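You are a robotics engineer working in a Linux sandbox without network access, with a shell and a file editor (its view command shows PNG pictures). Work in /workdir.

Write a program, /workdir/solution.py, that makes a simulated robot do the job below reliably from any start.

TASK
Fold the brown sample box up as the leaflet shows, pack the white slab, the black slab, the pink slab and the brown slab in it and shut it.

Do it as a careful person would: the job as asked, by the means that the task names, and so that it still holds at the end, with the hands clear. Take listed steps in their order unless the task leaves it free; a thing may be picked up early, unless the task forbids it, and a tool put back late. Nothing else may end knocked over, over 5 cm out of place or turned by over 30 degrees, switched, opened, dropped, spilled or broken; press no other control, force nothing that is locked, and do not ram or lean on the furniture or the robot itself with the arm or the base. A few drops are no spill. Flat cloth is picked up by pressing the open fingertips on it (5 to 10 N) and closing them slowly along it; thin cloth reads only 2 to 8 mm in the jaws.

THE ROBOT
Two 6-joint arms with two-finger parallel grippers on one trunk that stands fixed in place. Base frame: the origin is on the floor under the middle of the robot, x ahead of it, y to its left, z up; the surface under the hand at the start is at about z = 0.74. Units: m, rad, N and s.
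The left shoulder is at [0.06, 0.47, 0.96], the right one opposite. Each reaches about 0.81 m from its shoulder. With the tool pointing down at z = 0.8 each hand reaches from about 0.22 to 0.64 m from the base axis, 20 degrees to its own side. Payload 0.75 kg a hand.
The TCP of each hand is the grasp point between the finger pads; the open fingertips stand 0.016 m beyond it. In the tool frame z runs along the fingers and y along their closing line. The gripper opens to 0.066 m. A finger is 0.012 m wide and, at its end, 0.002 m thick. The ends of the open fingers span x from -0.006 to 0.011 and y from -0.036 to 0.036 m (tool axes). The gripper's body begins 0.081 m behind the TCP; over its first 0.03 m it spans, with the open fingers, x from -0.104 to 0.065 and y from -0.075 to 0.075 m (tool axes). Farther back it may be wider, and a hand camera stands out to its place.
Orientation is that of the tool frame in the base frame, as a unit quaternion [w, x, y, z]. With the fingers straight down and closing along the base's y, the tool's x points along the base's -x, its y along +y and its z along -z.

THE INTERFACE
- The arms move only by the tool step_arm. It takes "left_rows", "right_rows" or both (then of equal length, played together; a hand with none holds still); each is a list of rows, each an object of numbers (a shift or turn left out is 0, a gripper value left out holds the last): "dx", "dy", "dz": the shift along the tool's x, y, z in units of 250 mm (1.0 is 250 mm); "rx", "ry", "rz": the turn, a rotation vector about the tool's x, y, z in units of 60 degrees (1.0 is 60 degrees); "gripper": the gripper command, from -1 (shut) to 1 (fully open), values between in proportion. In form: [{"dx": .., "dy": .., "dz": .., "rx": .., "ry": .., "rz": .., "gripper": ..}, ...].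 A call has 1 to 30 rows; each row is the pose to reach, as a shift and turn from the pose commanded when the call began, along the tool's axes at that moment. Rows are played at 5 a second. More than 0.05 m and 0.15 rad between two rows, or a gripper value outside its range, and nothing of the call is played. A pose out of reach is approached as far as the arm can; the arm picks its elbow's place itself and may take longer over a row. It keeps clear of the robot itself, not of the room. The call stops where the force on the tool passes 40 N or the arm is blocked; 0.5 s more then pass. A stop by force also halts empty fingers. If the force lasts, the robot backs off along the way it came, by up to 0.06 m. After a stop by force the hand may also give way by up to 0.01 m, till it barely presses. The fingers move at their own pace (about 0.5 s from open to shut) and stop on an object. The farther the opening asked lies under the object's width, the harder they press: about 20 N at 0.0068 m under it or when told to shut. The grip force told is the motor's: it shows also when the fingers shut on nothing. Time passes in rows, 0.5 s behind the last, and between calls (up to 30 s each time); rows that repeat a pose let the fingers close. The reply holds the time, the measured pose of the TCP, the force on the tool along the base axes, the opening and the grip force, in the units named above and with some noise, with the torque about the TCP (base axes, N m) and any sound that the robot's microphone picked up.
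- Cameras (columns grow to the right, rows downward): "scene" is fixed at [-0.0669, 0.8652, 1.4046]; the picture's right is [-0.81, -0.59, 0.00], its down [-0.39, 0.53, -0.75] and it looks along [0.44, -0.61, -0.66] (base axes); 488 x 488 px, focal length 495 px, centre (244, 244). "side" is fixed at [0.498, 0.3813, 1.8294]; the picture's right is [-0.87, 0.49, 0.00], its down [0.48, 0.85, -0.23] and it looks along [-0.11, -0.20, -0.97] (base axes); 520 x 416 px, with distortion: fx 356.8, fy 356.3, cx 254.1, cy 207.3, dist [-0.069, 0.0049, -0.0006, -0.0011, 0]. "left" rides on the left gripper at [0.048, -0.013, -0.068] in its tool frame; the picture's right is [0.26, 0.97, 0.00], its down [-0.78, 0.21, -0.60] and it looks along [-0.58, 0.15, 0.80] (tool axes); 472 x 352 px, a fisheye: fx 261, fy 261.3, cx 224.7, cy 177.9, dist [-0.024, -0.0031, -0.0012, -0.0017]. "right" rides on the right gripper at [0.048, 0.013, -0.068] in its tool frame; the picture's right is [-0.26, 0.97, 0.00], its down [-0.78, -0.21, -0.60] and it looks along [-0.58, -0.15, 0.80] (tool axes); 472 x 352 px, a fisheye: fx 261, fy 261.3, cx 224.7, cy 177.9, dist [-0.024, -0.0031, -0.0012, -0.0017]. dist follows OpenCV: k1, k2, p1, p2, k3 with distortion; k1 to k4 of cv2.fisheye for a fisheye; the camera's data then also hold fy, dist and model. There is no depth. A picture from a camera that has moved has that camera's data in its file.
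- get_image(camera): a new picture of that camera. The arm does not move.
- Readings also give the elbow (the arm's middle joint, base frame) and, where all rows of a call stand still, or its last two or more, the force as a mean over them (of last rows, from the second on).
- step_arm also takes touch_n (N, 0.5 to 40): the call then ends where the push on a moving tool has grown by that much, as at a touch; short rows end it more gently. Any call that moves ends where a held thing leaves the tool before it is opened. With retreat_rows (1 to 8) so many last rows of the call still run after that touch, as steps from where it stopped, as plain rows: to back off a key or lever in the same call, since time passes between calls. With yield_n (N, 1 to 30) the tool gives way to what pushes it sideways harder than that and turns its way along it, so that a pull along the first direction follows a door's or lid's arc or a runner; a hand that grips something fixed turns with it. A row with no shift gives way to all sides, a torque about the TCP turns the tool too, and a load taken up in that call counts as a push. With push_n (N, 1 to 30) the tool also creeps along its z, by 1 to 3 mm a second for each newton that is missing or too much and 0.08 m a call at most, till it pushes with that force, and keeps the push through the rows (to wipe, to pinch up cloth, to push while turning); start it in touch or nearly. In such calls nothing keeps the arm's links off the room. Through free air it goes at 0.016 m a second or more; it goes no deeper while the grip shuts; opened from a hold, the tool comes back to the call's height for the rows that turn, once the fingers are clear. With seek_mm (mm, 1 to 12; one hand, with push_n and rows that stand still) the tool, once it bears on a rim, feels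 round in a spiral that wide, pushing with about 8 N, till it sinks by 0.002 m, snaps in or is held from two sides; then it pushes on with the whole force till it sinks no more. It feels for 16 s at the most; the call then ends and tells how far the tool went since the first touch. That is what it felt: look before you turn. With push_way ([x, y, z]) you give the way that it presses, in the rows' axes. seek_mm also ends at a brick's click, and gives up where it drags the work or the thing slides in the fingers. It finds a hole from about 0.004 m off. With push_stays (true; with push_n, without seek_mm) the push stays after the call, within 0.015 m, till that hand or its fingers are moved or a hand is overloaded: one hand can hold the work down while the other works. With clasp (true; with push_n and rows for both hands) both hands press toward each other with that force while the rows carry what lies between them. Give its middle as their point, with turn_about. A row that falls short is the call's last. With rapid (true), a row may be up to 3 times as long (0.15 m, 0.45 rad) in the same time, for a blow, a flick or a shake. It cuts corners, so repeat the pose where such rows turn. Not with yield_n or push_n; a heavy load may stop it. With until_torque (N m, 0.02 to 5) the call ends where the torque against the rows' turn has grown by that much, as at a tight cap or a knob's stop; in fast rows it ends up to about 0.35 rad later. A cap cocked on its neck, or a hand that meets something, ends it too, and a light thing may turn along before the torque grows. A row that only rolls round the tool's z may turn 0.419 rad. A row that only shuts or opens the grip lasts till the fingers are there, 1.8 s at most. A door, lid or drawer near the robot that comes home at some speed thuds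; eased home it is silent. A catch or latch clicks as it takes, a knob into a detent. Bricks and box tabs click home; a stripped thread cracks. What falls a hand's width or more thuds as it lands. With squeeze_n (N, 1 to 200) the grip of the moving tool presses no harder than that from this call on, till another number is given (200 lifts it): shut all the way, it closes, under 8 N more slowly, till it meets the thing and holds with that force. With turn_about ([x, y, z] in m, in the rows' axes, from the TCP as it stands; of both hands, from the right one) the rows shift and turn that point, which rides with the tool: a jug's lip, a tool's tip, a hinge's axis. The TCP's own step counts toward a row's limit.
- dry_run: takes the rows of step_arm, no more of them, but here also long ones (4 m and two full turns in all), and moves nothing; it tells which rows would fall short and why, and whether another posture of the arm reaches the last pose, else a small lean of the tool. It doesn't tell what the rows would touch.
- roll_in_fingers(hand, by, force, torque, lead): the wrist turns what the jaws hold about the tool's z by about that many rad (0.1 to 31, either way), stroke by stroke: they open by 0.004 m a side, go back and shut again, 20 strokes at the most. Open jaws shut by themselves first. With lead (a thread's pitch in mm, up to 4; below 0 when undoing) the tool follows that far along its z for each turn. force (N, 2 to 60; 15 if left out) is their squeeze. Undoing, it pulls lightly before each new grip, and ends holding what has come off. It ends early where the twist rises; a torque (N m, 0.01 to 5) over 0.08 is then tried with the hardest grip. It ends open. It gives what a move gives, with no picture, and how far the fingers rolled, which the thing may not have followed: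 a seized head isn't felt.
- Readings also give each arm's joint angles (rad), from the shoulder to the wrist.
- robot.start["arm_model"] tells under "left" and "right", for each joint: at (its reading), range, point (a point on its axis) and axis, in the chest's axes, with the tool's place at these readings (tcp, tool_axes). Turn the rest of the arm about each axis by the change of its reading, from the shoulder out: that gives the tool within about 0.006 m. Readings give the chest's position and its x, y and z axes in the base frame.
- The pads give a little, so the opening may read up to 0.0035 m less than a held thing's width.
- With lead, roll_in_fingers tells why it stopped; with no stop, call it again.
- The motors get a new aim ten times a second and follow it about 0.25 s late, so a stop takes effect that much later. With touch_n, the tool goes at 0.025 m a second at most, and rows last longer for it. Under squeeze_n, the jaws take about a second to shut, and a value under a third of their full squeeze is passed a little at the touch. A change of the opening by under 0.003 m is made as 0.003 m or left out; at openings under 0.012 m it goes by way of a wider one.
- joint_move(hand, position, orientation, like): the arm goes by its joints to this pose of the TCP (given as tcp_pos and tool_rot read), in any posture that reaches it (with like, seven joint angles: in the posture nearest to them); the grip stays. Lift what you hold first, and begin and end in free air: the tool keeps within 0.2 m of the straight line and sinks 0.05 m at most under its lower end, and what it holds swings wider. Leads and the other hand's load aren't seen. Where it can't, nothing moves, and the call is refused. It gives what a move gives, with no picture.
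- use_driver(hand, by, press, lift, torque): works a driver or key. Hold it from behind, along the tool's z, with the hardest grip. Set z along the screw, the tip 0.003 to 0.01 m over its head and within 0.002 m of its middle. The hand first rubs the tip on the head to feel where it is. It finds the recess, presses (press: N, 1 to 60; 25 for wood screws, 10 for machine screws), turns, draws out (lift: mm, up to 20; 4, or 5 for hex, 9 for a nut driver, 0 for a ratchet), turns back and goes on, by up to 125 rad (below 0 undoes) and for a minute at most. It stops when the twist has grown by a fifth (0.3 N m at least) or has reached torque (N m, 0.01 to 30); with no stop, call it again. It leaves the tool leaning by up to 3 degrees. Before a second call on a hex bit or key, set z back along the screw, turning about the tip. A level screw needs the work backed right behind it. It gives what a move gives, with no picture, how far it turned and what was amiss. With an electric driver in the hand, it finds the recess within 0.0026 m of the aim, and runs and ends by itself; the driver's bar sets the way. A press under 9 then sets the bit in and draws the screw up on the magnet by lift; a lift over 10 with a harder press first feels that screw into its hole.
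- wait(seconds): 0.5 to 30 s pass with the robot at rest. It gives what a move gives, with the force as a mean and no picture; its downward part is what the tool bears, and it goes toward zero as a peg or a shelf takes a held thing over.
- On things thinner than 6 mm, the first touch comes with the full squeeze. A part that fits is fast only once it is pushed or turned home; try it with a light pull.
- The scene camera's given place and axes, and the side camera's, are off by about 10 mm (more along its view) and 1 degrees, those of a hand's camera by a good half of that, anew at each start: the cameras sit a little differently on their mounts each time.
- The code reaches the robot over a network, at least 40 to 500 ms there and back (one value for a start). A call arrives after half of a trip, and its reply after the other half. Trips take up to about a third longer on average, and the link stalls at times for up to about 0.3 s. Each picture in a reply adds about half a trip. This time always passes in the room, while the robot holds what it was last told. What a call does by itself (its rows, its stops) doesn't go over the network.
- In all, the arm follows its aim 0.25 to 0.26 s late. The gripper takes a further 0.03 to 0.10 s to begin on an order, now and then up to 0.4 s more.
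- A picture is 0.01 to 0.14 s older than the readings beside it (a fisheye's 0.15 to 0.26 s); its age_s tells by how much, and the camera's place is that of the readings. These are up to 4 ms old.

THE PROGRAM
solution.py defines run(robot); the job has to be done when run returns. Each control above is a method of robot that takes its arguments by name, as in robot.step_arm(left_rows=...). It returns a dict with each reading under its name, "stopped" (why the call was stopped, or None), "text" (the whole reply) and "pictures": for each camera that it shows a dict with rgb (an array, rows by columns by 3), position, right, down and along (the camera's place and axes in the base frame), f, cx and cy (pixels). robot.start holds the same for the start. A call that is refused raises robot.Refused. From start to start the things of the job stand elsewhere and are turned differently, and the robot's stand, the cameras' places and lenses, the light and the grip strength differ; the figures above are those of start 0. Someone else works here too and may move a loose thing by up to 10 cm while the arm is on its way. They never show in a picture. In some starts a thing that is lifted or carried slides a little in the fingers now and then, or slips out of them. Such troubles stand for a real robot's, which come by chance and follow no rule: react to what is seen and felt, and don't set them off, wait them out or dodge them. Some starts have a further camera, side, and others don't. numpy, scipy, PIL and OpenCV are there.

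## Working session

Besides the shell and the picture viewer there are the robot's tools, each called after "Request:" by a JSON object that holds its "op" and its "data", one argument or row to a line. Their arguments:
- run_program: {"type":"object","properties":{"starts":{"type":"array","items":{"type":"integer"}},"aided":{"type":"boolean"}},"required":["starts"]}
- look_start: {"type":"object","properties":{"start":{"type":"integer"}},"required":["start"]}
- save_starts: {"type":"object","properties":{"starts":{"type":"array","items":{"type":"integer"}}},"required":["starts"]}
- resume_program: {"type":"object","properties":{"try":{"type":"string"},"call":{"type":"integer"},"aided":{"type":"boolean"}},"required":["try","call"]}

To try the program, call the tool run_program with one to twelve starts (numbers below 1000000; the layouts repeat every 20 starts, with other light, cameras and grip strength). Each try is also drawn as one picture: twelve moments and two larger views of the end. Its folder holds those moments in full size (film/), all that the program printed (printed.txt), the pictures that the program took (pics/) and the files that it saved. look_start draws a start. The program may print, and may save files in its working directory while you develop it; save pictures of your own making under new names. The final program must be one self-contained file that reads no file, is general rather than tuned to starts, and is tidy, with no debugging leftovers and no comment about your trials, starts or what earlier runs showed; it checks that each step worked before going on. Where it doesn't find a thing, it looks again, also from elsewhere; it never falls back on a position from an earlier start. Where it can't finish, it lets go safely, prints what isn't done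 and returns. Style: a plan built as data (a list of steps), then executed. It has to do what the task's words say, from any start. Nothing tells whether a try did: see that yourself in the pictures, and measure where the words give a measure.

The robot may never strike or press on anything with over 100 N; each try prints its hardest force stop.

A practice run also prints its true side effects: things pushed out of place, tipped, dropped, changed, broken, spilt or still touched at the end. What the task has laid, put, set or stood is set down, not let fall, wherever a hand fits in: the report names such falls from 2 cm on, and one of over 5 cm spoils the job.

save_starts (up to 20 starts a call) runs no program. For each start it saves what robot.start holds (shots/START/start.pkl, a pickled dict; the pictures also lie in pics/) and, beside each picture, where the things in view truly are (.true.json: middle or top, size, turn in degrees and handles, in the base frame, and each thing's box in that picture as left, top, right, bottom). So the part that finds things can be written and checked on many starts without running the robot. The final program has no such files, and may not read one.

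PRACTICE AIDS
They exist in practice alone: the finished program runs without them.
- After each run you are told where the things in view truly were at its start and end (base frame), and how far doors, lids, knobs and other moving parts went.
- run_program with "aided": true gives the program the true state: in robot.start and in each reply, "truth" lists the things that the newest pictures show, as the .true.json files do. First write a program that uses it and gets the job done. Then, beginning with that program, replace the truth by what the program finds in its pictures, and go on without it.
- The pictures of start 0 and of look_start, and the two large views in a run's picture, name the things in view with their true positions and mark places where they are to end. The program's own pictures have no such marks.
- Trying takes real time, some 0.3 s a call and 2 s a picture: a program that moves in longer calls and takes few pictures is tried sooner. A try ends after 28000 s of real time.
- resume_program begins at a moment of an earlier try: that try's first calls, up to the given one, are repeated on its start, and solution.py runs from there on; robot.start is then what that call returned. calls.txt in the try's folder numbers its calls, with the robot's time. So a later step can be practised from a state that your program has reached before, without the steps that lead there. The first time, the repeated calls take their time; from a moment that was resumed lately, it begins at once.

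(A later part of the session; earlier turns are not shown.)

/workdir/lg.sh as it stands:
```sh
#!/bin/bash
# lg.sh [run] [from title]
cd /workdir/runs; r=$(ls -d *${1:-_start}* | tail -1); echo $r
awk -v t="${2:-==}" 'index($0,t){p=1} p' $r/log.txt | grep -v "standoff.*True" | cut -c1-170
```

```bash
cd /workdir; ./lg.sh 070_start0 'lift the front' | head -120
```

```text
070_start0
== lift the front wall (mark 284, 699 s)
  . e[1 0 0] F[ 8 -5 -5] g25.0 | box 374,332 y0 
  . e[1 0 0] F[ 5 -3  0] g2.0/20 | box 374,331 y0 
  . e[1 0 0] F[-9 14 13] g2.2/20 | box 375,293 y0 t54 S+=88 FE+=89 F=54 B=-3 
  . e[0 1 0] F[13 -9 -1] g2.0/19 | box 376,334 y-1 S+=76 FE+=80 F=23 
  . e[ 0 -1  1] F[13 -9  1] g2.0/19 | box 362,349 y-3 B=0 
  . e[1 0 0] F[-2  2 -7] g20.0 | box 362,349 y-3 
  survey#29 q0.96 F22 d[0 1 0]  | box 362,349 y-3 
== raise the front wall (mark 306, 732 s)
  . e[ 0 -1  2] F[-1 -5 11] g35.4 | box 362,349 y-3 
  . e[ 1  4 -6] F[ 10 -14  -8] g2.6/16 | box 360,352 y-2 F=37 R=4 
  . e[-1  4 -5] F[ 7 -8 -3] g2.7/16 | box 360,358 y-2 FE-=87 FE+=88 F=83 
  . e[ 2  6 -5] F[-8 12  3] g2.5/16 | box 360,352 y-2 FE-=81 FE+=81 F=48 
  . e[ 1  5 -5] F[ 10 -14  -6] g2.5/15 | box 360,354 y-2 
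  . e[ 2  5 -4] F[-10  15   2] g20.5 | box 360,354 y-2 F=39 R=1 
  survey#31 q0.94 F39 d[-1  1  0]  | box 360,354 y-2 
== raise the front wall (mark 328, 767 s)
  . e[0 0 1] F[ 10 -14  -8] g18.5 | box 360,354 y-2 
  . e[1 0 1] F[ 10 -14  -2] g2.1/19 | box 360,354 y-2 
  . e[ 0 -3  3] F[ 9 -6 -1] g3.1/19 | box 359,354 y-3 FE-=114 FE+=122 F=96 
  . e[ 0 -1  1] F[-8 11  6] g2.1/20 | box 358,352 y-2 S-=72 FE-=81 FE+=81 F=50 
  . e[1 0 1] F[-10  12   5] g2.0/19 | box 361,351 y-2 
  . e[ 1  1 -2] F[-9 13  2] g20.0 | box 361,351 y-2 F=46 
  survey#33 q0.93 F47 d[-1  0  0]  | box 361,351 y-2 
== fold the wall top over (mark 347, 801 s)
  . e[ 1 -1  1] F[-2  2 -6] g20.2 | box 361,351 y-2 
  . e[ 1 -1  1] F[ 3 -6  0] g2.3/20 | box 361,351 y-2 
  . e[1 1 0] F[12 -6 -4] g2.3/20 | box 361,353 y-3 FE-=88 FE+=88 F=86 R=8 I=5 
  . e[-1  1  0] F[-8 -1  8] g2.9/20 | box 360,345 y-3 S-=75 FE-=114 FE+=111 F=94 R=50 I=12 
  . e[2 1 3] F[-8  7  3] g2.3/20 | box 358,350 y-2 FE-=81 FE+=81 F=51 R=30 I=4 
  . e[ 0  3 -5] F[-2  2 -7] g20.4 | box 358,350 y-2 R=22 I=1 
  survey#35 q0.94 R34 F51 d[0 1 0] R+12 I-12 | box 358,350 y-2 
== fold the inner wall down (mark 369, 841 s)
  . e[ 1  0 -1] F[0 0 5] g24.1 | box 358,350 y-2 
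  . e[ 1  1 -2] F[ 4 -5  4] g2.0/20 | box 358,352 y-2 
  . e[-2  0 -1] F[-9 -2  7] g2.2/20 | box 355,345 y-2 S+=79 FE-=111 FE+=107 F=93 R=50 I=16 
  . e[-2  0 -1] F[-4  2  9] g16.6/5 | box 355,347 y-2 S-=80 R=57 
  . e[-1 -3  2] F[-13   7  21] g35.2 | box 356,347 y-2 S-=88 S+=87 FE+=112 R=70 I=24 
  . e[0 0 1] F[-7  7 20] g11.1 | box 356,351 y-2 R=73 
  . e[-1  2  1] F[ 3  1 19] g12.2 | box 356,351 y-2 R=68 I=32 
  . e[0 3 0] F[-2  3  2] g60.5 | box 356,353 y-2 S-=90 
  . e[-1  2 -4] F[ 2 -1 -4] g60.3 | box 355,353 y-3 S-=85 FE-=98 FE+=89 F=88 I=26 
  . e[-1  4 -4] F[ 7 -1  9] g60.1 | box 356,353 y-2 S-=89 FE+=93 F=91 R=74 I=33 
  . e[-3  3 -4] F[-4  1 -7] g60.3 | box 354,353 y-3 S-=86 FE-=94 FE+=91 R=68 I=26 
  STOP@385 stopped in row 20 (left hand): the held thing left the tool; the commanded pose is now the measured one
  . e[-2  2 -3] F[-5  4  2] g30.7 | box 354,350 y-2 S-=90 S+=90 FE-=90 R=97 I=51 
  . e[1 1 1] F[-2  4 -1] g21.8/18 | box 357,349 y-1 t1 I=63 
  . e[1 0 2] F[-10   7   2] g20.4/19 | box 357,347 y-2 t1 
  . e[ 1 -1  3] F[-9  8  2] g19.9/18 | box 355,346 y-1 R=94 I=67 
  . e[1 1 2] F[ 8 -6  6] g22.6/19 | box 356,346 y-2 R=88 I=73 
  . e[ 1 -4  5] F[ 3 -6 15] g24.2/8 | box 356,346 y-2 
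  . e[ 2 -2  4] F[-3  0 -7] g65.5 | box 357,358 y-2 S-=76 S+=80 FE-=82 FE+=81 F=52 R=55 I=41 
  survey#37 q0.90 F52 R78 I16 d[0 1 0] R+24 I-25 | box 357,358 y-2 
== fold the inner wall down (mark 402, 915 s)
  . e[ 1 -1  0] F[ 9  0 -5] g23.7 | box 357,358 y-2 
  . e[ 0 -1  0] F[9 0 0] g2.1/19 | box 357,360 y-2 
  . e[-1 -1  0] F[-8 -2  7] g2.0/20 | box 357,378 y-2 t1 FE-=90 F=64 
  . e[ 0 -1  1] F[-1  2  7] g16.9/5 | box 357,378 y-2 FE-=87 F=57 I=45 
  . e[ 1 -5 10] F[-11   7  27] g33.7 | box 357,378 y-2 FE+=84 I=48 
  . e[ 0 -2  2] F[-4  6 18] g11.4 | box 356,378 y-2 S-=90 S+=90 FE-=98 FE+=90 R=67 I=52 
  . e[ 1 -1  6] F[-2  5 29] g12.0 | box 356,378 y-2 R=56 I=64 
  . e[1 0 7] F[-8  4 10] g59.2 | box 356,378 y-2 FE-=101 FE+=93 F=59 
  . e[-3  1 -3] F[ 0  0 -7] g59.5 | box 354,378 y-2 FE-=96 FE+=90 R=64 I=52 
  . e[-5  2 -5] F[1 0 4] g59.5 | box 354,378 y-2 S-=76 S+=80 FE-=82 FE+=81 F=52 R=55 I=41 
  . e[-4  1 -5] F[-3  2 -8] g59.5 | box 354,378 y-2 
  . e[-3  1 -3] F[-6  4  5] g30.9 | box 354,390 y-2 F=47 R=50 
  . e[2 1 3] F[ 2  5 12] g13.9/20 | box 356,386 y-1 F=60 R=33 I=24 
  . e[1 2 2] F[-8 10 12] g11.4/19 | box 356,386 y-1 R=28 
  . e[1 2 3] F[-7 11 12] g8.3/20 | box 356,382 y-1 R=20 I=18 
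  . e[1 3 7] F[ 4  2 22] g11.1/20 | box 357,376 y-1 FE-=84 FE+=85 F=74 R=26 I=21 
  . e[-4  2 -5] F[ 5 -3  5] g20.2/4 | box 355,379 y-2 S+=77 F=71 R=34 I=30 
  . e[ 0 -1 -2] F[-2  1 -9] g66.0 | box 355,380 y-2 FE-=82 FE+=81 F=52 R=38 
  survey#39 q0.93 F53 R22 I49 d[0 0 0] R-16 I+19 BE-+8 | box 355,380 y-2 
== fold the inner wall down (mark 435, 988 s)
  . e[ 0  1 -1] F[ 1 -1 -4] g25.1 | box 355,380 y-2 
  . e[1 1 0] F[2 0 0] g2.1/20 | box 357,380 y-1 
  . e[ 1  3 -2] F[-14   6   5] g2.1/20 | box 365,352 y-3 
  . e[-1  0 -3] F[-2  1 -7] g20.2 | box 365,351 y-3 
  survey#41 q0.96  d[-1  1  0] F+4 R-18 I+14 FE-+4 | box 365,351 y-3 
  . e[0 0 1] F[-3  0  3] g24.1 | box 365,351 y-3 
  . e[-1  1  1] F[-6  1  2] g2.0/20 | box 364,351 y-3 
  . e[-1  0  0] F[-9 -1  7] g2.1/19 | box 365,366 y-3 t1 FE-=92 FE+=86 F=68 R=52 I=41 
  . e[0 0 2] F[-2  1 10] g17.5/6 | box 365,366 y-3 FE-=90 F=64 R=49 I=48 
  STOP@466 stopped in row 15 (left hand): the force on the tool passed its limit at 40 N (the readings are from after the
  . e[0 0 0] F[ 6 -6  7] g35.4 | box 366,366 y-3 FE-=87 FE+=82 F=61 I=51 
  . e[2 0 7] F[-1  0 -8] g35.7 | box 366,366 y-3 FE-=82 F=55 I=41 
  . e[1 2 5] F[-2  2 -8] g45.8 | box 366,366 y-3 F=52 
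  find#43 [-1.9  5.3 -0.5] | box 366,366 y-3 
  survey#44 q0.96 F54 R33 I57 d[0 1 0] R-17 I+17 FE-+5 | box 366,366 y-3 
  FAILED stopped in row 15 (left hand): the force on the tool passed its limit at 40 N (the readings are from after the stop); the commanded pose is now the measured one
== fold the inner wall down (mark 482, 1057 s)
  . e[1 0 0] F[-9  3  6] g23.9 | box 366,366 y-3 
  . e[3 0 0] F[-4  1  4] g2.1/19 | box 366,365 y-3 
  . e[ 0  0 -1] F[-8 -2  6] g2.1/19 | box 365,386 y-3 t1 FE-=90 FE+=85 F=66 R=54 
  . e[0 1 1] F[-3  2  9] g17.2/6 | box 365,386 y-3 FE-=86 FE+=82 F=61 I=48 
  . e[ 1 -6 12] F[-17   7  33] g33.5 | box 365,386 y-3 R=50 I=52 
  . e[ 1 -2 10] F[-14   9  28] g14.0 | box 365,386 y-3 S-=80 S+=81 FE-=90 FE+=85 I=55 
  . e[1 1 3] F[ 2  1 21] g11.7 | box 365,385 y-3 S-=91 S+=90 FE-=100 FE+=93 F=67 R=57 I=62 
  . e[1 3 2] F[-3  5  2] g60.3 | box 365,385 y-3 FE-=103 F=70 
  . e[-1  3 -4] F[-1  1 -8] g60.5 | box 364,385 y-3 S-=87 S+=87 FE-=94 FE+=87 F=67 R=62 I=50 
  . e[-1  3  1] F[-4  6 20] g60.1 | box 365,384 y-3 S-=91 S+=90 F=70 R=52 I=68 
  . e[-1  3 -2] F[-1  0 -8] g60.5 | box 364,384 y-3 S-=86 S+=86 FE-=90 R=62 I=49 
  STOP@497 stopped in row 15 (left hand): the force on the tool passed its limit at 40 N (the readings are from after the
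  . e[0 0 0] F[-2  1  6] g47.1/3 | box 367,376 y-3 S-=91 S+=90 FE+=90 F=74 R=34 I=89 
  . e[ 2 -1  4] F[-2  2 -7] g45.8 | box 368,377 y-3 F=71 R=54 I=63 
  . e[ 1 -1  4] F[-3  0 -8] g55.5 | box 368,378 y-3 S-=76 S+=80 FE-=82 FE+=81 F=52 R=49 I=47 
  find#46 [-2.   0.3 -0.8] | box 368,378 y-3 
  survey#47 q0.94 F54 R36 I59 d[0 0 0] R-14 I+13 FE-+6 | box 368,378 y-3 
  FAILED stopped in row 15 (left hand): the force on the tool passed its limit at 40 N (the readings are from after the stop); the commanded pose is now the measured one
end | box 368,378 y-3 
```

```bash
cd /workdir; for s in 4 11 2 13 18; do ./lg.sh 070_start$s\$ 2>/dev/null >/dev/null; awk '/== fold the wall top/{p=1} /== raise the back/{p=0} p' runs/070_start$s/log.txt | grep -v "standoff.*True" | sed -e 's/box [0-9]*,//' -e 's/ y-\?[0-9]*//' | awk -v s=$s 'BEGIN{print "START",s} /== fold the inner/{q=1} q||/survey/' | cut -c1-130; done
```

```text
START 4
  survey#35 q0.95 R35 F51 d[0 1 0] R+9 I-11 | 341 
== fold the inner wall down (mark 374, 868 s)
  . e[-1  2 -1] F[ 0  0 -9] g23.7 | 341 
  . e[-1  2 -2] F[ 2 -1 -1] g1.9/22 | 342 
  . e[-2  1 -1] F[-9 -2  8] g2.2/23 | 338 S+=80 FE-=110 FE+=105 F=93 R=51 I=16 
  . e[-1  2 -1] F[0 1 6] g16.3/4 | 340 S-=80 R=60 
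  . e[-1 -2  6] F[-14   9  23] g35.2 | 340 S-=85 S+=85 FE+=112 R=67 I=20 
  . e[0 2 3] F[-11  10  22] g14.1 | 343 S-=89 S+=89 R=77 
  . e[1 2 2] F[ 2 -4 15] g12.2 | 343 I=22 
  . e[0 4 0] F[-5  4  0] g59.6 | 346 BE-=87 
  . e[-1  4 -4] F[-1  2 -7] g59.6 | 347 S-=86 FE-=98 FE+=91 F=89 R=73 I=18 
  . e[-1  3 -3] F[ 5 -2  9] g59.6 | 346 S-=90 R=84 I=23 
  . e[-3  4 -5] F[-2  1 -9] g59.6 | 346 S-=87 FE-=93 R=77 I=18 
  . e[-3  3 -2] F[-6  7  9] g31.1 | 342 S-=90 R=98 I=50 
  . e[-2  4 -2] F[-4  6  3] g22.2/22 | 344 FE-=90 I=62 
  . e[-1  3 -2] F[-10   8   5] g19.2/20 | 343 R=90 I=73 
  . e[-2  2 -2] F[-10   9   5] g15.2/23 | 343 R=77 I=92 
  . e[-2  3  0] F[ 8 -9  4] g14.4/22 | 343 R=69 I=105 
  . e[-4  5 -6] F[ 1 -2  4] g21.5 | 350 R=79 I=100 
  . e[-2  1 -4] F[-2  0 -9] g65.9 | 350 
  survey#37 q0.87 F96 R112 I70 d[ 0  1 -1] F+6 R+33 I-31 | 350 
== click the tabs in (mark 408, 945 s)
  . e[1 0 1] F[ 4 -1  8] g65.9 | 350 
  . e[1 0 1] F[ 8 -4 20] g65.5 | 350 R=83 I=96 heard: click, click
  . e[1 1 0] F[ 7 -4 34] g65.1 | 350 R=89 I=90 
  . e[-1  0 -1] F[ -2   2 -10] g65.9 | 350 
  survey#39 q0.91 F90 d[ 1  1 -1]  | 350 
START 11
  survey#35 q0.94 R35 F50 d[ 1  1 -1] R+8 I-8 | 344 
== fold the inner wall down (mark 373, 947 s)
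  . e[1 1 0] F[ 0  0 -4] g23.6 | 344 
  . e[1 1 2] F[-4  5  0] g1.8/33 | 345 
  . e[-2  0  0] F[-6 -2  8] g1.8/33 | 337 t1 S-=77 S+=79 FE-=113 FE+=109 F=94 R=53 I=14 
  . e[-2  2 -1] F[-1  2  6] g15.6/5 | 340 S-=80 S+=82 R=61 
  . e[-1 -2  3] F[-10   6  18] g36.2 | 339 S-=86 S+=86 R=67 I=26 
  . e[0 3 1] F[-10  11  18] g12.0 | 345 
  . e[0 3 0] F[ 3  0 15] g12.6 | 345 S-=89 I=33 
  . e[-2  5 -1] F[ 0  4 -2] g59.6 | 346 FE-=108 FE+=101 F=90 R=71 
  . e[-2  3 -3] F[ 0  1 -8] g59.6 | 346 S-=84 FE-=98 FE+=92 F=88 R=66 I=26 
  . e[-2  4 -4] F[ 4  0 10] g59.6 | 346 S-=88 FE-=100 FE+=96 F=91 R=69 I=37 
  . e[-2  3 -3] F[-1  2 -9] g59.6 | 346 S-=85 FE-=92 FE+=91 F=87 I=29 
  . e[-2  2 -2] F[-6  7  8] g31.4 | 344 S-=90 S+=90 F=90 R=96 I=51 
  . e[ 0  3 -2] F[0 1 4] g18.2/32 | 347 BE-=88 R=83 I=82 
  . e[-1  2 -3] F[-9  8  3] g8.2/33 | 351 t4 FE-=90 R=70 I=110 
  . e[ 0  2 -2] F[-9  8  2] g8.2/32 | 349 t9 
  . e[-2  3 -1] F[11 -9  5] g10.0/33 | 348 R=76 I=105 
  . e[-4  4 -5] F[-2 -1  4] g21.4 | 351 
  . e[-1  1 -1] F[-2  0 -9] g66.0 | 352 
  survey#37 q0.89 F89 R38 I119 d[ 1  2 -1] R-38 I+17 | 352 
== click the tabs in (mark 407, 1036 s)
  . e[0 0 1] F[ 2 -1  6] g66.0 | 352 
  . e[ 0  1 -1] F[-1  2 17] g65.6 | 352 R=81 I=98 heard: click, click
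  . e[ 0  1 -1] F[ 5 -2 27] g65.6 | 352 R=86 I=93 
  . e[-1  1 -2] F[ 0  1 -9] g66.0 | 353 
  survey#39 q0.90 F91 d[ 1  2 -1]  | 353 
START 2
  survey#35 q0.97 R37 F51 d[1 1 0] R+9 I-11 | 351 
== fold the inner wall down (mark 353, 805 s)
  . e[0 0 0] F[ 2 -3  4] g24.3 | 351 
  . e[ 0  1 -1] F[-1  2  4] g1.8/28 | 352 
  . e[0 0 1] F[-8 -2  8] g2.1/28 | 345 t1 FE-=110 FE+=104 F=92 R=54 I=14 
  . e[ 1  2 -1] F[1 2 6] g15.6/4 | 349 S-=81 S+=83 R=63 
  . e[ 1 -1  1] F[-5  6 13] g34.8 | 349 S-=89 S+=88 R=78 I=17 
  . e[ 0  2 -1] F[-5  8 10] g11.7 | 351 R=83 
  . e[-2  3 -3] F[2 0 9] g12.6 | 351 FE-=104 FE+=98 R=87 
  . e[-2  3 -3] F[-2  1 -5] g59.7 | 351 FE-=94 FE+=89 F=87 R=92 I=13 
  . e[-1  1 -1] F[ 2  0 -6] g59.4 | 351 FE-=89 F=83 R=82 
  . e[-2  2 -4] F[ 2 -1  6] g59.4 | 350 F=86 R=92 
  . e[-2  2 -2] F[-2  0 -7] g59.4 | 350 R=83 
  . e[-1  0 -3] F[-8  6  7] g30.9 | 349 F=88 R=96 I=52 
  . e[ 0  2 -2] F[-3  4  3] g21.6/27 | 351 I=64 
  . e[-1  0 -1] F[-8  6  4] g12.9/28 | 352 R=73 I=100 
  . e[-2  0 -2] F[-7  8  2] g10.5/21 | 352 t4 R=70 I=107 
  . e[-2  1 -1] F[ 6 -8  6] g10.2/22 | 353 R=76 I=104 
  . e[-5  3 -6] F[ 2 -3  5] g20.7 | 357 I=101 
  . e[1 0 0] F[-1  0 -8] g66.0 | 362 
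  survey#37 q0.90 F90 R41 I70 d[2 1 0] R-36 I-31 | 362 
== click the tabs in (mark 384, 879 s)
  . e[0 1 1] F[ 3 -1  6] g66.0 | 362 
  . e[-1  1  0] F[ 0  1 18] g65.7 | 362 R=82 I=97 heard: click, click
  . e[-1  1 -1] F[-1  3 30] g65.7 | 362 R=90 I=90 
  . e[0 0 0] F[ 1  0 -8] g66.0 | 362 
  survey#39 q0.93 F89 d[2 1 0]  | 362 
START 13
  survey#38 q0.95 R34 F50 d[0 0 0] R+11 I-11 | 355 
== fold the inner wall down (mark 396, 993 s)
  . e[-1  0  0] F[ 1 -2  5] g24.3 | 355 
  . e[0 0 0] F[ 2 -4  5] g1.8/27 | 356 
  . e[0 0 1] F[-6 -1  8] g2.1/27 | 349 t1 S-=77 FE-=111 FE+=107 F=93 R=51 I=16 
  . e[1 1 0] F[1 0 6] g15.9/4 | 351 S-=80 S+=81 R=58 
  . e[ 1 -3  3] F[-7  7 17] g35.4 | 352 S-=87 S+=86 R=68 I=24 
  . e[0 2 2] F[-6 11 18] g14.7 | 356 
  . e[ 1  1 -1] F[ 1 -1 12] g11.7 | 356 S-=90 S+=89 R=73 I=29 
  . e[-3  4 -3] F[-3  2 -4] g59.7 | 356 FE-=104 FE+=94 F=90 R=78 
  . e[-2  0 -2] F[ 2  0 -6] g59.7 | 356 S-=85 S+=86 FE-=94 FE+=89 F=85 R=70 I=22 
  . e[-1  2 -4] F[4 0 9] g59.7 | 356 S-=88 FE+=92 R=77 I=30 
  . e[-2  1 -3] F[ 0  0 -6] g59.7 | 356 S-=86 FE-=91 FE+=89 R=72 I=23 
  . e[-1  1 -3] F[-6  5  7] g31.5 | 353 S-=90 S+=90 F=90 R=97 I=51 
  . e[-1  2 -2] F[-5  6  1] g21.9/25 | 356 I=63 
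  . e[-1  0 -2] F[-6  5  2] g12.6/25 | 357 R=72 I=100 
  . e[-1  1 -2] F[-7  6  3] g10.2/18 | 358 t4 R=70 I=108 B=-2 
  . e[-1  1 -1] F[ 9 -8  5] g10.5/27 | 357 R=75 
  . e[-4  3 -6] F[ 3 -2  6] g21.9 | 362 R=78 I=101 
  . e[-1 -1 -1] F[-1 -1 -9] g66.0 | 369 
  survey#40 q0.88 F96 R110 I72 d[0 0 0] F+7 R+32 I-30 | 369 
== click the tabs in (mark 427, 1084 s)
  . e[1 0 0] F[ 3 -1  6] g66.0 | 369 
  . e[1 0 0] F[ 8 -4 18] g65.7 | 369 R=83 I=96 heard: click, click
  . e[ 0  1 -1] F[ 1  2 26] g65.4 | 369 R=90 I=90 
  . e[-1  1 -1] F[-1  1 -8] g66.0 | 369 
  survey#42 q0.89 F90 d[0 1 0] R-14 I+13 | 369 
START 18
  survey#45 q0.94 R34 F52 d[1 0 0] R+8 I-10 | 346 
== fold the inner wall down (mark 437, 962 s)
  . e[1 1 0] F[ 1 -3  5] g23.8 | 346 
  . e[ 0  1 -1] F[ 2 -4  4] g1.8/33 | 348 
  . e[1 0 1] F[-8 -1  9] g1.8/32 | 340 t1 S-=77 S+=80 FE-=112 FE+=108 F=93 R=53 I=14 
  . e[1 1 0] F[-4  2  9] g15.2/4 | 344 S-=80 FE+=105 R=59 
  . e[ 2 -2  3] F[-8  7 17] g35.6 | 344 S-=86 S+=86 R=65 I=28 
  . e[2 0 2] F[-2  5 18] g12.4 | 347 FE+=103 F=90 
  . e[-1  2 -2] F[ 3 -2 10] g13.4 | 347 S-=89 FE-=102 FE+=94 R=75 
  . e[-2  4 -4] F[-4  2 -5] g60.0 | 346 FE-=91 FE+=90 F=87 R=81 I=26 
  . e[-1  1 -2] F[-1  0 -8] g59.8 | 345 S-=86 F=84 R=72 I=22 
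  . e[-1  2 -3] F[2 0 7] g60.0 | 344 F=87 R=76 I=30 
  . e[-1  1 -2] F[ 4 -1 -6] g60.0 | 344 F=85 R=72 I=23 
  . e[-1  1 -2] F[-7  7  9] g29.0 | 346 S-=90 S+=90 F=90 R=98 I=52 
  . e[ 0  2 -1] F[-2  3  3] g21.2/31 | 348 I=63 
  . e[ 0  1 -1] F[-5  3  4] g12.4/28 | 349 R=73 I=100 
  . e[-1  1 -1] F[-9  8  5] g10.2/20 | 350 t4 R=70 I=107 
  . e[0 1 0] F[10 -8  6] g10.0/33 | 349 R=80 I=100 heard: click, click
  . e[-4  3 -7] F[ 2 -3  4] g21.6 | 354 
  . e[ 0  0 -1] F[-1  1 -9] g66.0 | 363 
  survey#47 q0.90 F94 R96 I83 d[1 1 0] F+4 R+15 I-16 | 363 
```

```bash
cd /workdir; ./lg.sh 070_start13 'find the slabs' | cut -c1-150; ./lg.sh 070_start11 'fetch the brown' | cut -c1-150; ./lg.sh 070_start18 'fetch the black' | cut -c1-150 | head -24
```

```text
070_start13
== find the slabs (mark 621, 1459 s)
   white est [ 458.3 -251.8   36.4  748.9] true [ 453. -253.  759.] y37 t0
   black est [ 538.5 -199.9   31.3  748.7] true [ 527. -202.  759.] y32 t0
   pink est [ 397.9 -164.1   33.5  749.3] true [ 393. -166.  759.] y34 t0
   brown est [ 474.5 -111.5   38.4  749.1] true [ 468. -115.  759.] y39 t0
== fetch the white slab (mark 641, 1487 s)
  survey#60 q0.90  d[0 1 0] L+5 W++4 | box 380,247 y1 
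  see#61 right white est [ 457.3 -253.6   36.2  753. ] true [ 453. -253.  759.] y37 t0 | box 380,247 y1 
  STOP@661 stopped in row 6 (right hand): the held thing left the tool; the commanded pose is now the measured one
  seek#62 white est [ 433.4 -181.9  121.6  740.4] true [ 417. -191.  779.] y29 t0 | box 380,247 y1 
  FAILED stopped in row 6 (right hand): the held thing left the tool; the commanded pose is now the measured one
== fetch the white slab (mark 671, 1526 s)
  survey#63 q0.90  d[0 1 0] L+6 W++6 | box 380,247 y1 
  see#64 right white est [ 434.3 -212.5  118.6  729.4] true [ 417. -191.  779.] y29 t0 | box 380,247 y1 
  see#65 right white est [ 434.6 -201.6  118.7  732.2] true [ 417. -191.  779.] y29 t0 | box 380,247 y1 
  STOP@691 stopped in row 9 (right hand): the force on the tool passed its limit at 43 N (the readings are from after the
  seek#66 white est [ 471.2 -195.1  117.4  724.8] true [ 423. -186.  779.] y29 t0 | box 380,247 y1 
end | box 380,247 y1 
070_start11
== fetch the brown slab (mark 761, 1681 s)
  survey#75 q0.89  d[ 0  1 -1]  | box 383,240 y1 
  see#76 right brown est [533.5 -90.4  12.9 748.9] true [530. -95. 759.] y12 t0 | box 383,240 y1 
  STOP@786 stopped in row 2 (right hand): the force on the tool passed its limit at 42 N (the readings are from after the
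  seek#77 brown est [279.7  73.3  -0.5 737.7] true [281.  70. 750.] y-1 t0 | box 383,240 y1 
  FAILED stopped in row 2 (right hand): the force on the tool passed its limit at 42 N (the readings are from after the stop); the commanded pose is n
== pack the brown slab (mark 797, 1733 s)
  survey#78 q0.89  d[ 1  1 -1]  | box 383,240 y1 
  see#79 left brown est [279.1  73.   -0.4 738.2] true [281.  70. 750.] y-1 t0 | box 383,240 y1 
  see#80 left brown est [342.4 209.6   0.6 742.8] true [347. 206. 753.] y0 t0 | box 383,240 y1 
== shut the lid (mark 821, 1769 s)
  survey#81 q0.92 B25 L-1 FL61 d[-1  1 -1]  | box 383,240 y1 
  . e[1 0 1] F[2 2 6] g66.0 | box 383,240 y1 a-5(+26) b-21(-49) tip 311,144 
  . e[-1 -1  0] F[-12   6  -5] g66.0 | box 383,240 y1 BE+=89 B=80 L=9 a20(+0) b46(-51) tip 70,256 
  . e[0 1 1] F[-10  10   2] g66.0 | box 383,240 y1 B=90 L=69 a24(-1) b39(+20) tip -108,90 
  . e[0 0 1] F[-10  12   1] g55.4 | box 383,240 y1 a28(-1) b34(+1) tip -107,90 
  . e[-1 -1  0] F[-10  14   2] g46.6 | box 383,240 y1 B=85 L=74 FL=84 a25(-0) b34(-0) tip -90,77 
  . e[-1 -3  1] F[-12  14   2] g34.2 | box 383,240 y1 FL=107 a23(+1) b29(-0) tip -74,68 
  . e[-1 -3  1] F[-6  8  4] g32.0 | box 383,241 y1 L=80 a22(-1) b30(+0) tip -73,54 
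  . e[ 0 -3  1] F[ 13 -21  -4] g29.8 | box 383,241 y0 L=84 FL=100 a21(+0) b21(-0) tip -80,40 
  . e[2 1 2] F[ 11 -12  -4] g50.4 | box 383,241 y0 L=87 FL=91 a19(-1) b5(+29) tip -86,31 
  . e[-1  4 -6] F[ 4 -3 14] g50.2 | box 383,241 y0 L=94 FL=85 a24(-0) b0(+25) tip -86,3 
  . e[ 0  2 -2] F[ 0  2 -8] g50.2 | box 383,241 y0 a23(+24) b-24(+28) tip -86,3 
  . e[-1  1  0] F[ 0  0 -8] g64.2 | box 383,241 y0 a35(+215) b-216(+45) tip -86,3 
  survey#83 q0.91 B85 L105 FL80 d[-1  1  0] L+11 FL-5 BE+-9 BE--9 | box 383,241 y0 
== shut the lid (mark 854, 1855 s)
  survey#84 q0.92 B87 L95 FL30 d[-1  3  0] FL-56 BE+-7 BE--7 | box 383,241 y0 
  . e[-1  0  2] F[ 2 -3  6] g64.2 | box 383,241 y0 a24(+17) b-17(+40) tip -86,3 
  . e[1 1 2] F[-9  9  6] g64.4 | box 383,241 y0 a23(+0) b-0(+40) tip -86,3 
  . e[-1 -1 -1] F[ 3 -4 -8] g64.2 | box 383,241 y0 a34(+60) b-61(+34) tip -86,3 
  . e[-1  1 -1] F[-10  10   0] g60.0 | box 383,241 y0 a42(+57) b-68(+21) tip -86,3 
  . e[-1  0  1] F[-11  14   0] g48.0 | box 383,241 y0 a44(+60) b-39(+0) tip -86,3 
  . e[-1 -1 -1] F[-12  17   2] g33.0 | box 383,241 y0 a40(+56) b-36(-15) tip -86,3 
  . e[-1  0  1] F[-13  19   3] g33.0 | box 383,241 y0 a36(+45) b-23(-14) tip -86,3 
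  . e[1 0 0] F[ 12 -16  -6] g30.0 | box 383,241 y0 a33(+33) b-16(-10) tip -86,3 
  . e[ 1 -1  0] F[ 12 -12  -4] g50.0 | box 383,241 y0 a24(+22) b-23(+27) tip -86,3 
  . e[-2  3 -6] F[ 3 -1 14] g49.8 | box 383,241 y0 a27(-1) b0(+22) tip -86,3 
  . e[ 0  0 -1] F[ 0  2 -8] g50.0 | box 383,241 y0 a24(+24) b-25(+26) tip -86,3 
  . e[ 0  0 -1] F[ 0 -1 -7] g64.0 | box 383,241 y0 a37(+214) b-215(+42) tip -86,3 
  survey#86 q0.94 B85 L96 FL45 d[-2  1  0] FL-41 BE+-10 BE--9 | box 383,241 y0 
== fold the flap in again (mark 888, 1919 s)
  STOP@892 stopped in row 5 (left hand): the force on the tool passed its limit at 55 N (the readings are from after the 
  . e[0 0 0] F[-3  2  4] g24.8 | box 384,241 y1 BE-=93 B=91 L=92 FL=89 
  . e[0 0 2] F[  1   0 -10] g25.0 | box 384,241 y1 BE-=90 FL=86 
  . e[2 0 3] F[  0   1 -10] g35.0 | box 384,241 y1 
  find#88 [-2.7  3.4 -2.6] | box 384,241 y1 
  survey#89 q0.83  d[ 1  5 -1] FL-24 BE+-7 BE--6 | box 384,241 y1 
  FAILED stopped in row 5 (left hand): the force on the tool passed its limit at 55 N (the readings are from after the stop); the commanded pose is no
end | box 384,241 y1 
070_start18
== fetch the black slab (mark 703, 1439 s)
  survey#71 q0.91  d[ 0  2 -1] W-+7 | box 371,243 y0 
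  see#72 right black est [ 560.2 -238.6  122.2  747.4] true [ 555. -241.  759.] y-58 t0 | box 371,243 y0 
  see#73 right black est [286.8  71.8 180.4 739.2] true [287.  66. 750.] y0 t0 | box 371,243 y0 
== pack the black slab (mark 727, 1471 s)
  survey#74 q0.91  d[0 1 0] W-+8 | box 371,243 y0 
  see#75 left black est [170.7  76.7 258.8 739.3] true [321.  -6. 750.] y3 t0 | box 371,243 y0 
  seek#76 black est [240.1  -4.9   0.1 738.6] true [321.  -6. 750.] y3 t0 | box 371,243 y0 
  FAILED the left hand has no room to work there
== fetch the black slab (mark 749, 1493 s)
  survey#77 q0.92  d[ 1  1 -1] W-+7 | box 371,243 y0 
  see#78 right black est [321.8  -5.1   2.7 738.8] true [321.  -6. 750.] y3 t0 | box 371,243 y0 
  see#79 right black est [319.3  -5.3   3.  741.8] true [321.  -6. 750.] y3 t0 | box 371,243 y0 
  see#80 right black est [208.7 130.1  -0.4 742.3] true [289.  73. 750.] y0 t0 | box 371,243 y0 
== pack the black slab (mark 775, 1525 s)
  survey#81 q0.91  d[ 0  1 -1] W-+8 | box 371,243 y0 
  FAILED the left hand has no room to work there
== pack the black slab (mark 786, 1538 s)
  survey#82 q0.89  d[0 2 0] W-+8 | box 371,243 y0 
  FAILED the left hand has no room to work there
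== pack the black slab (mark 797, 1550 s)
  survey#83 q0.91  d[0 1 0] W-+8 | box 371,243 y0 
  FAILED the left hand has no room to work there
```

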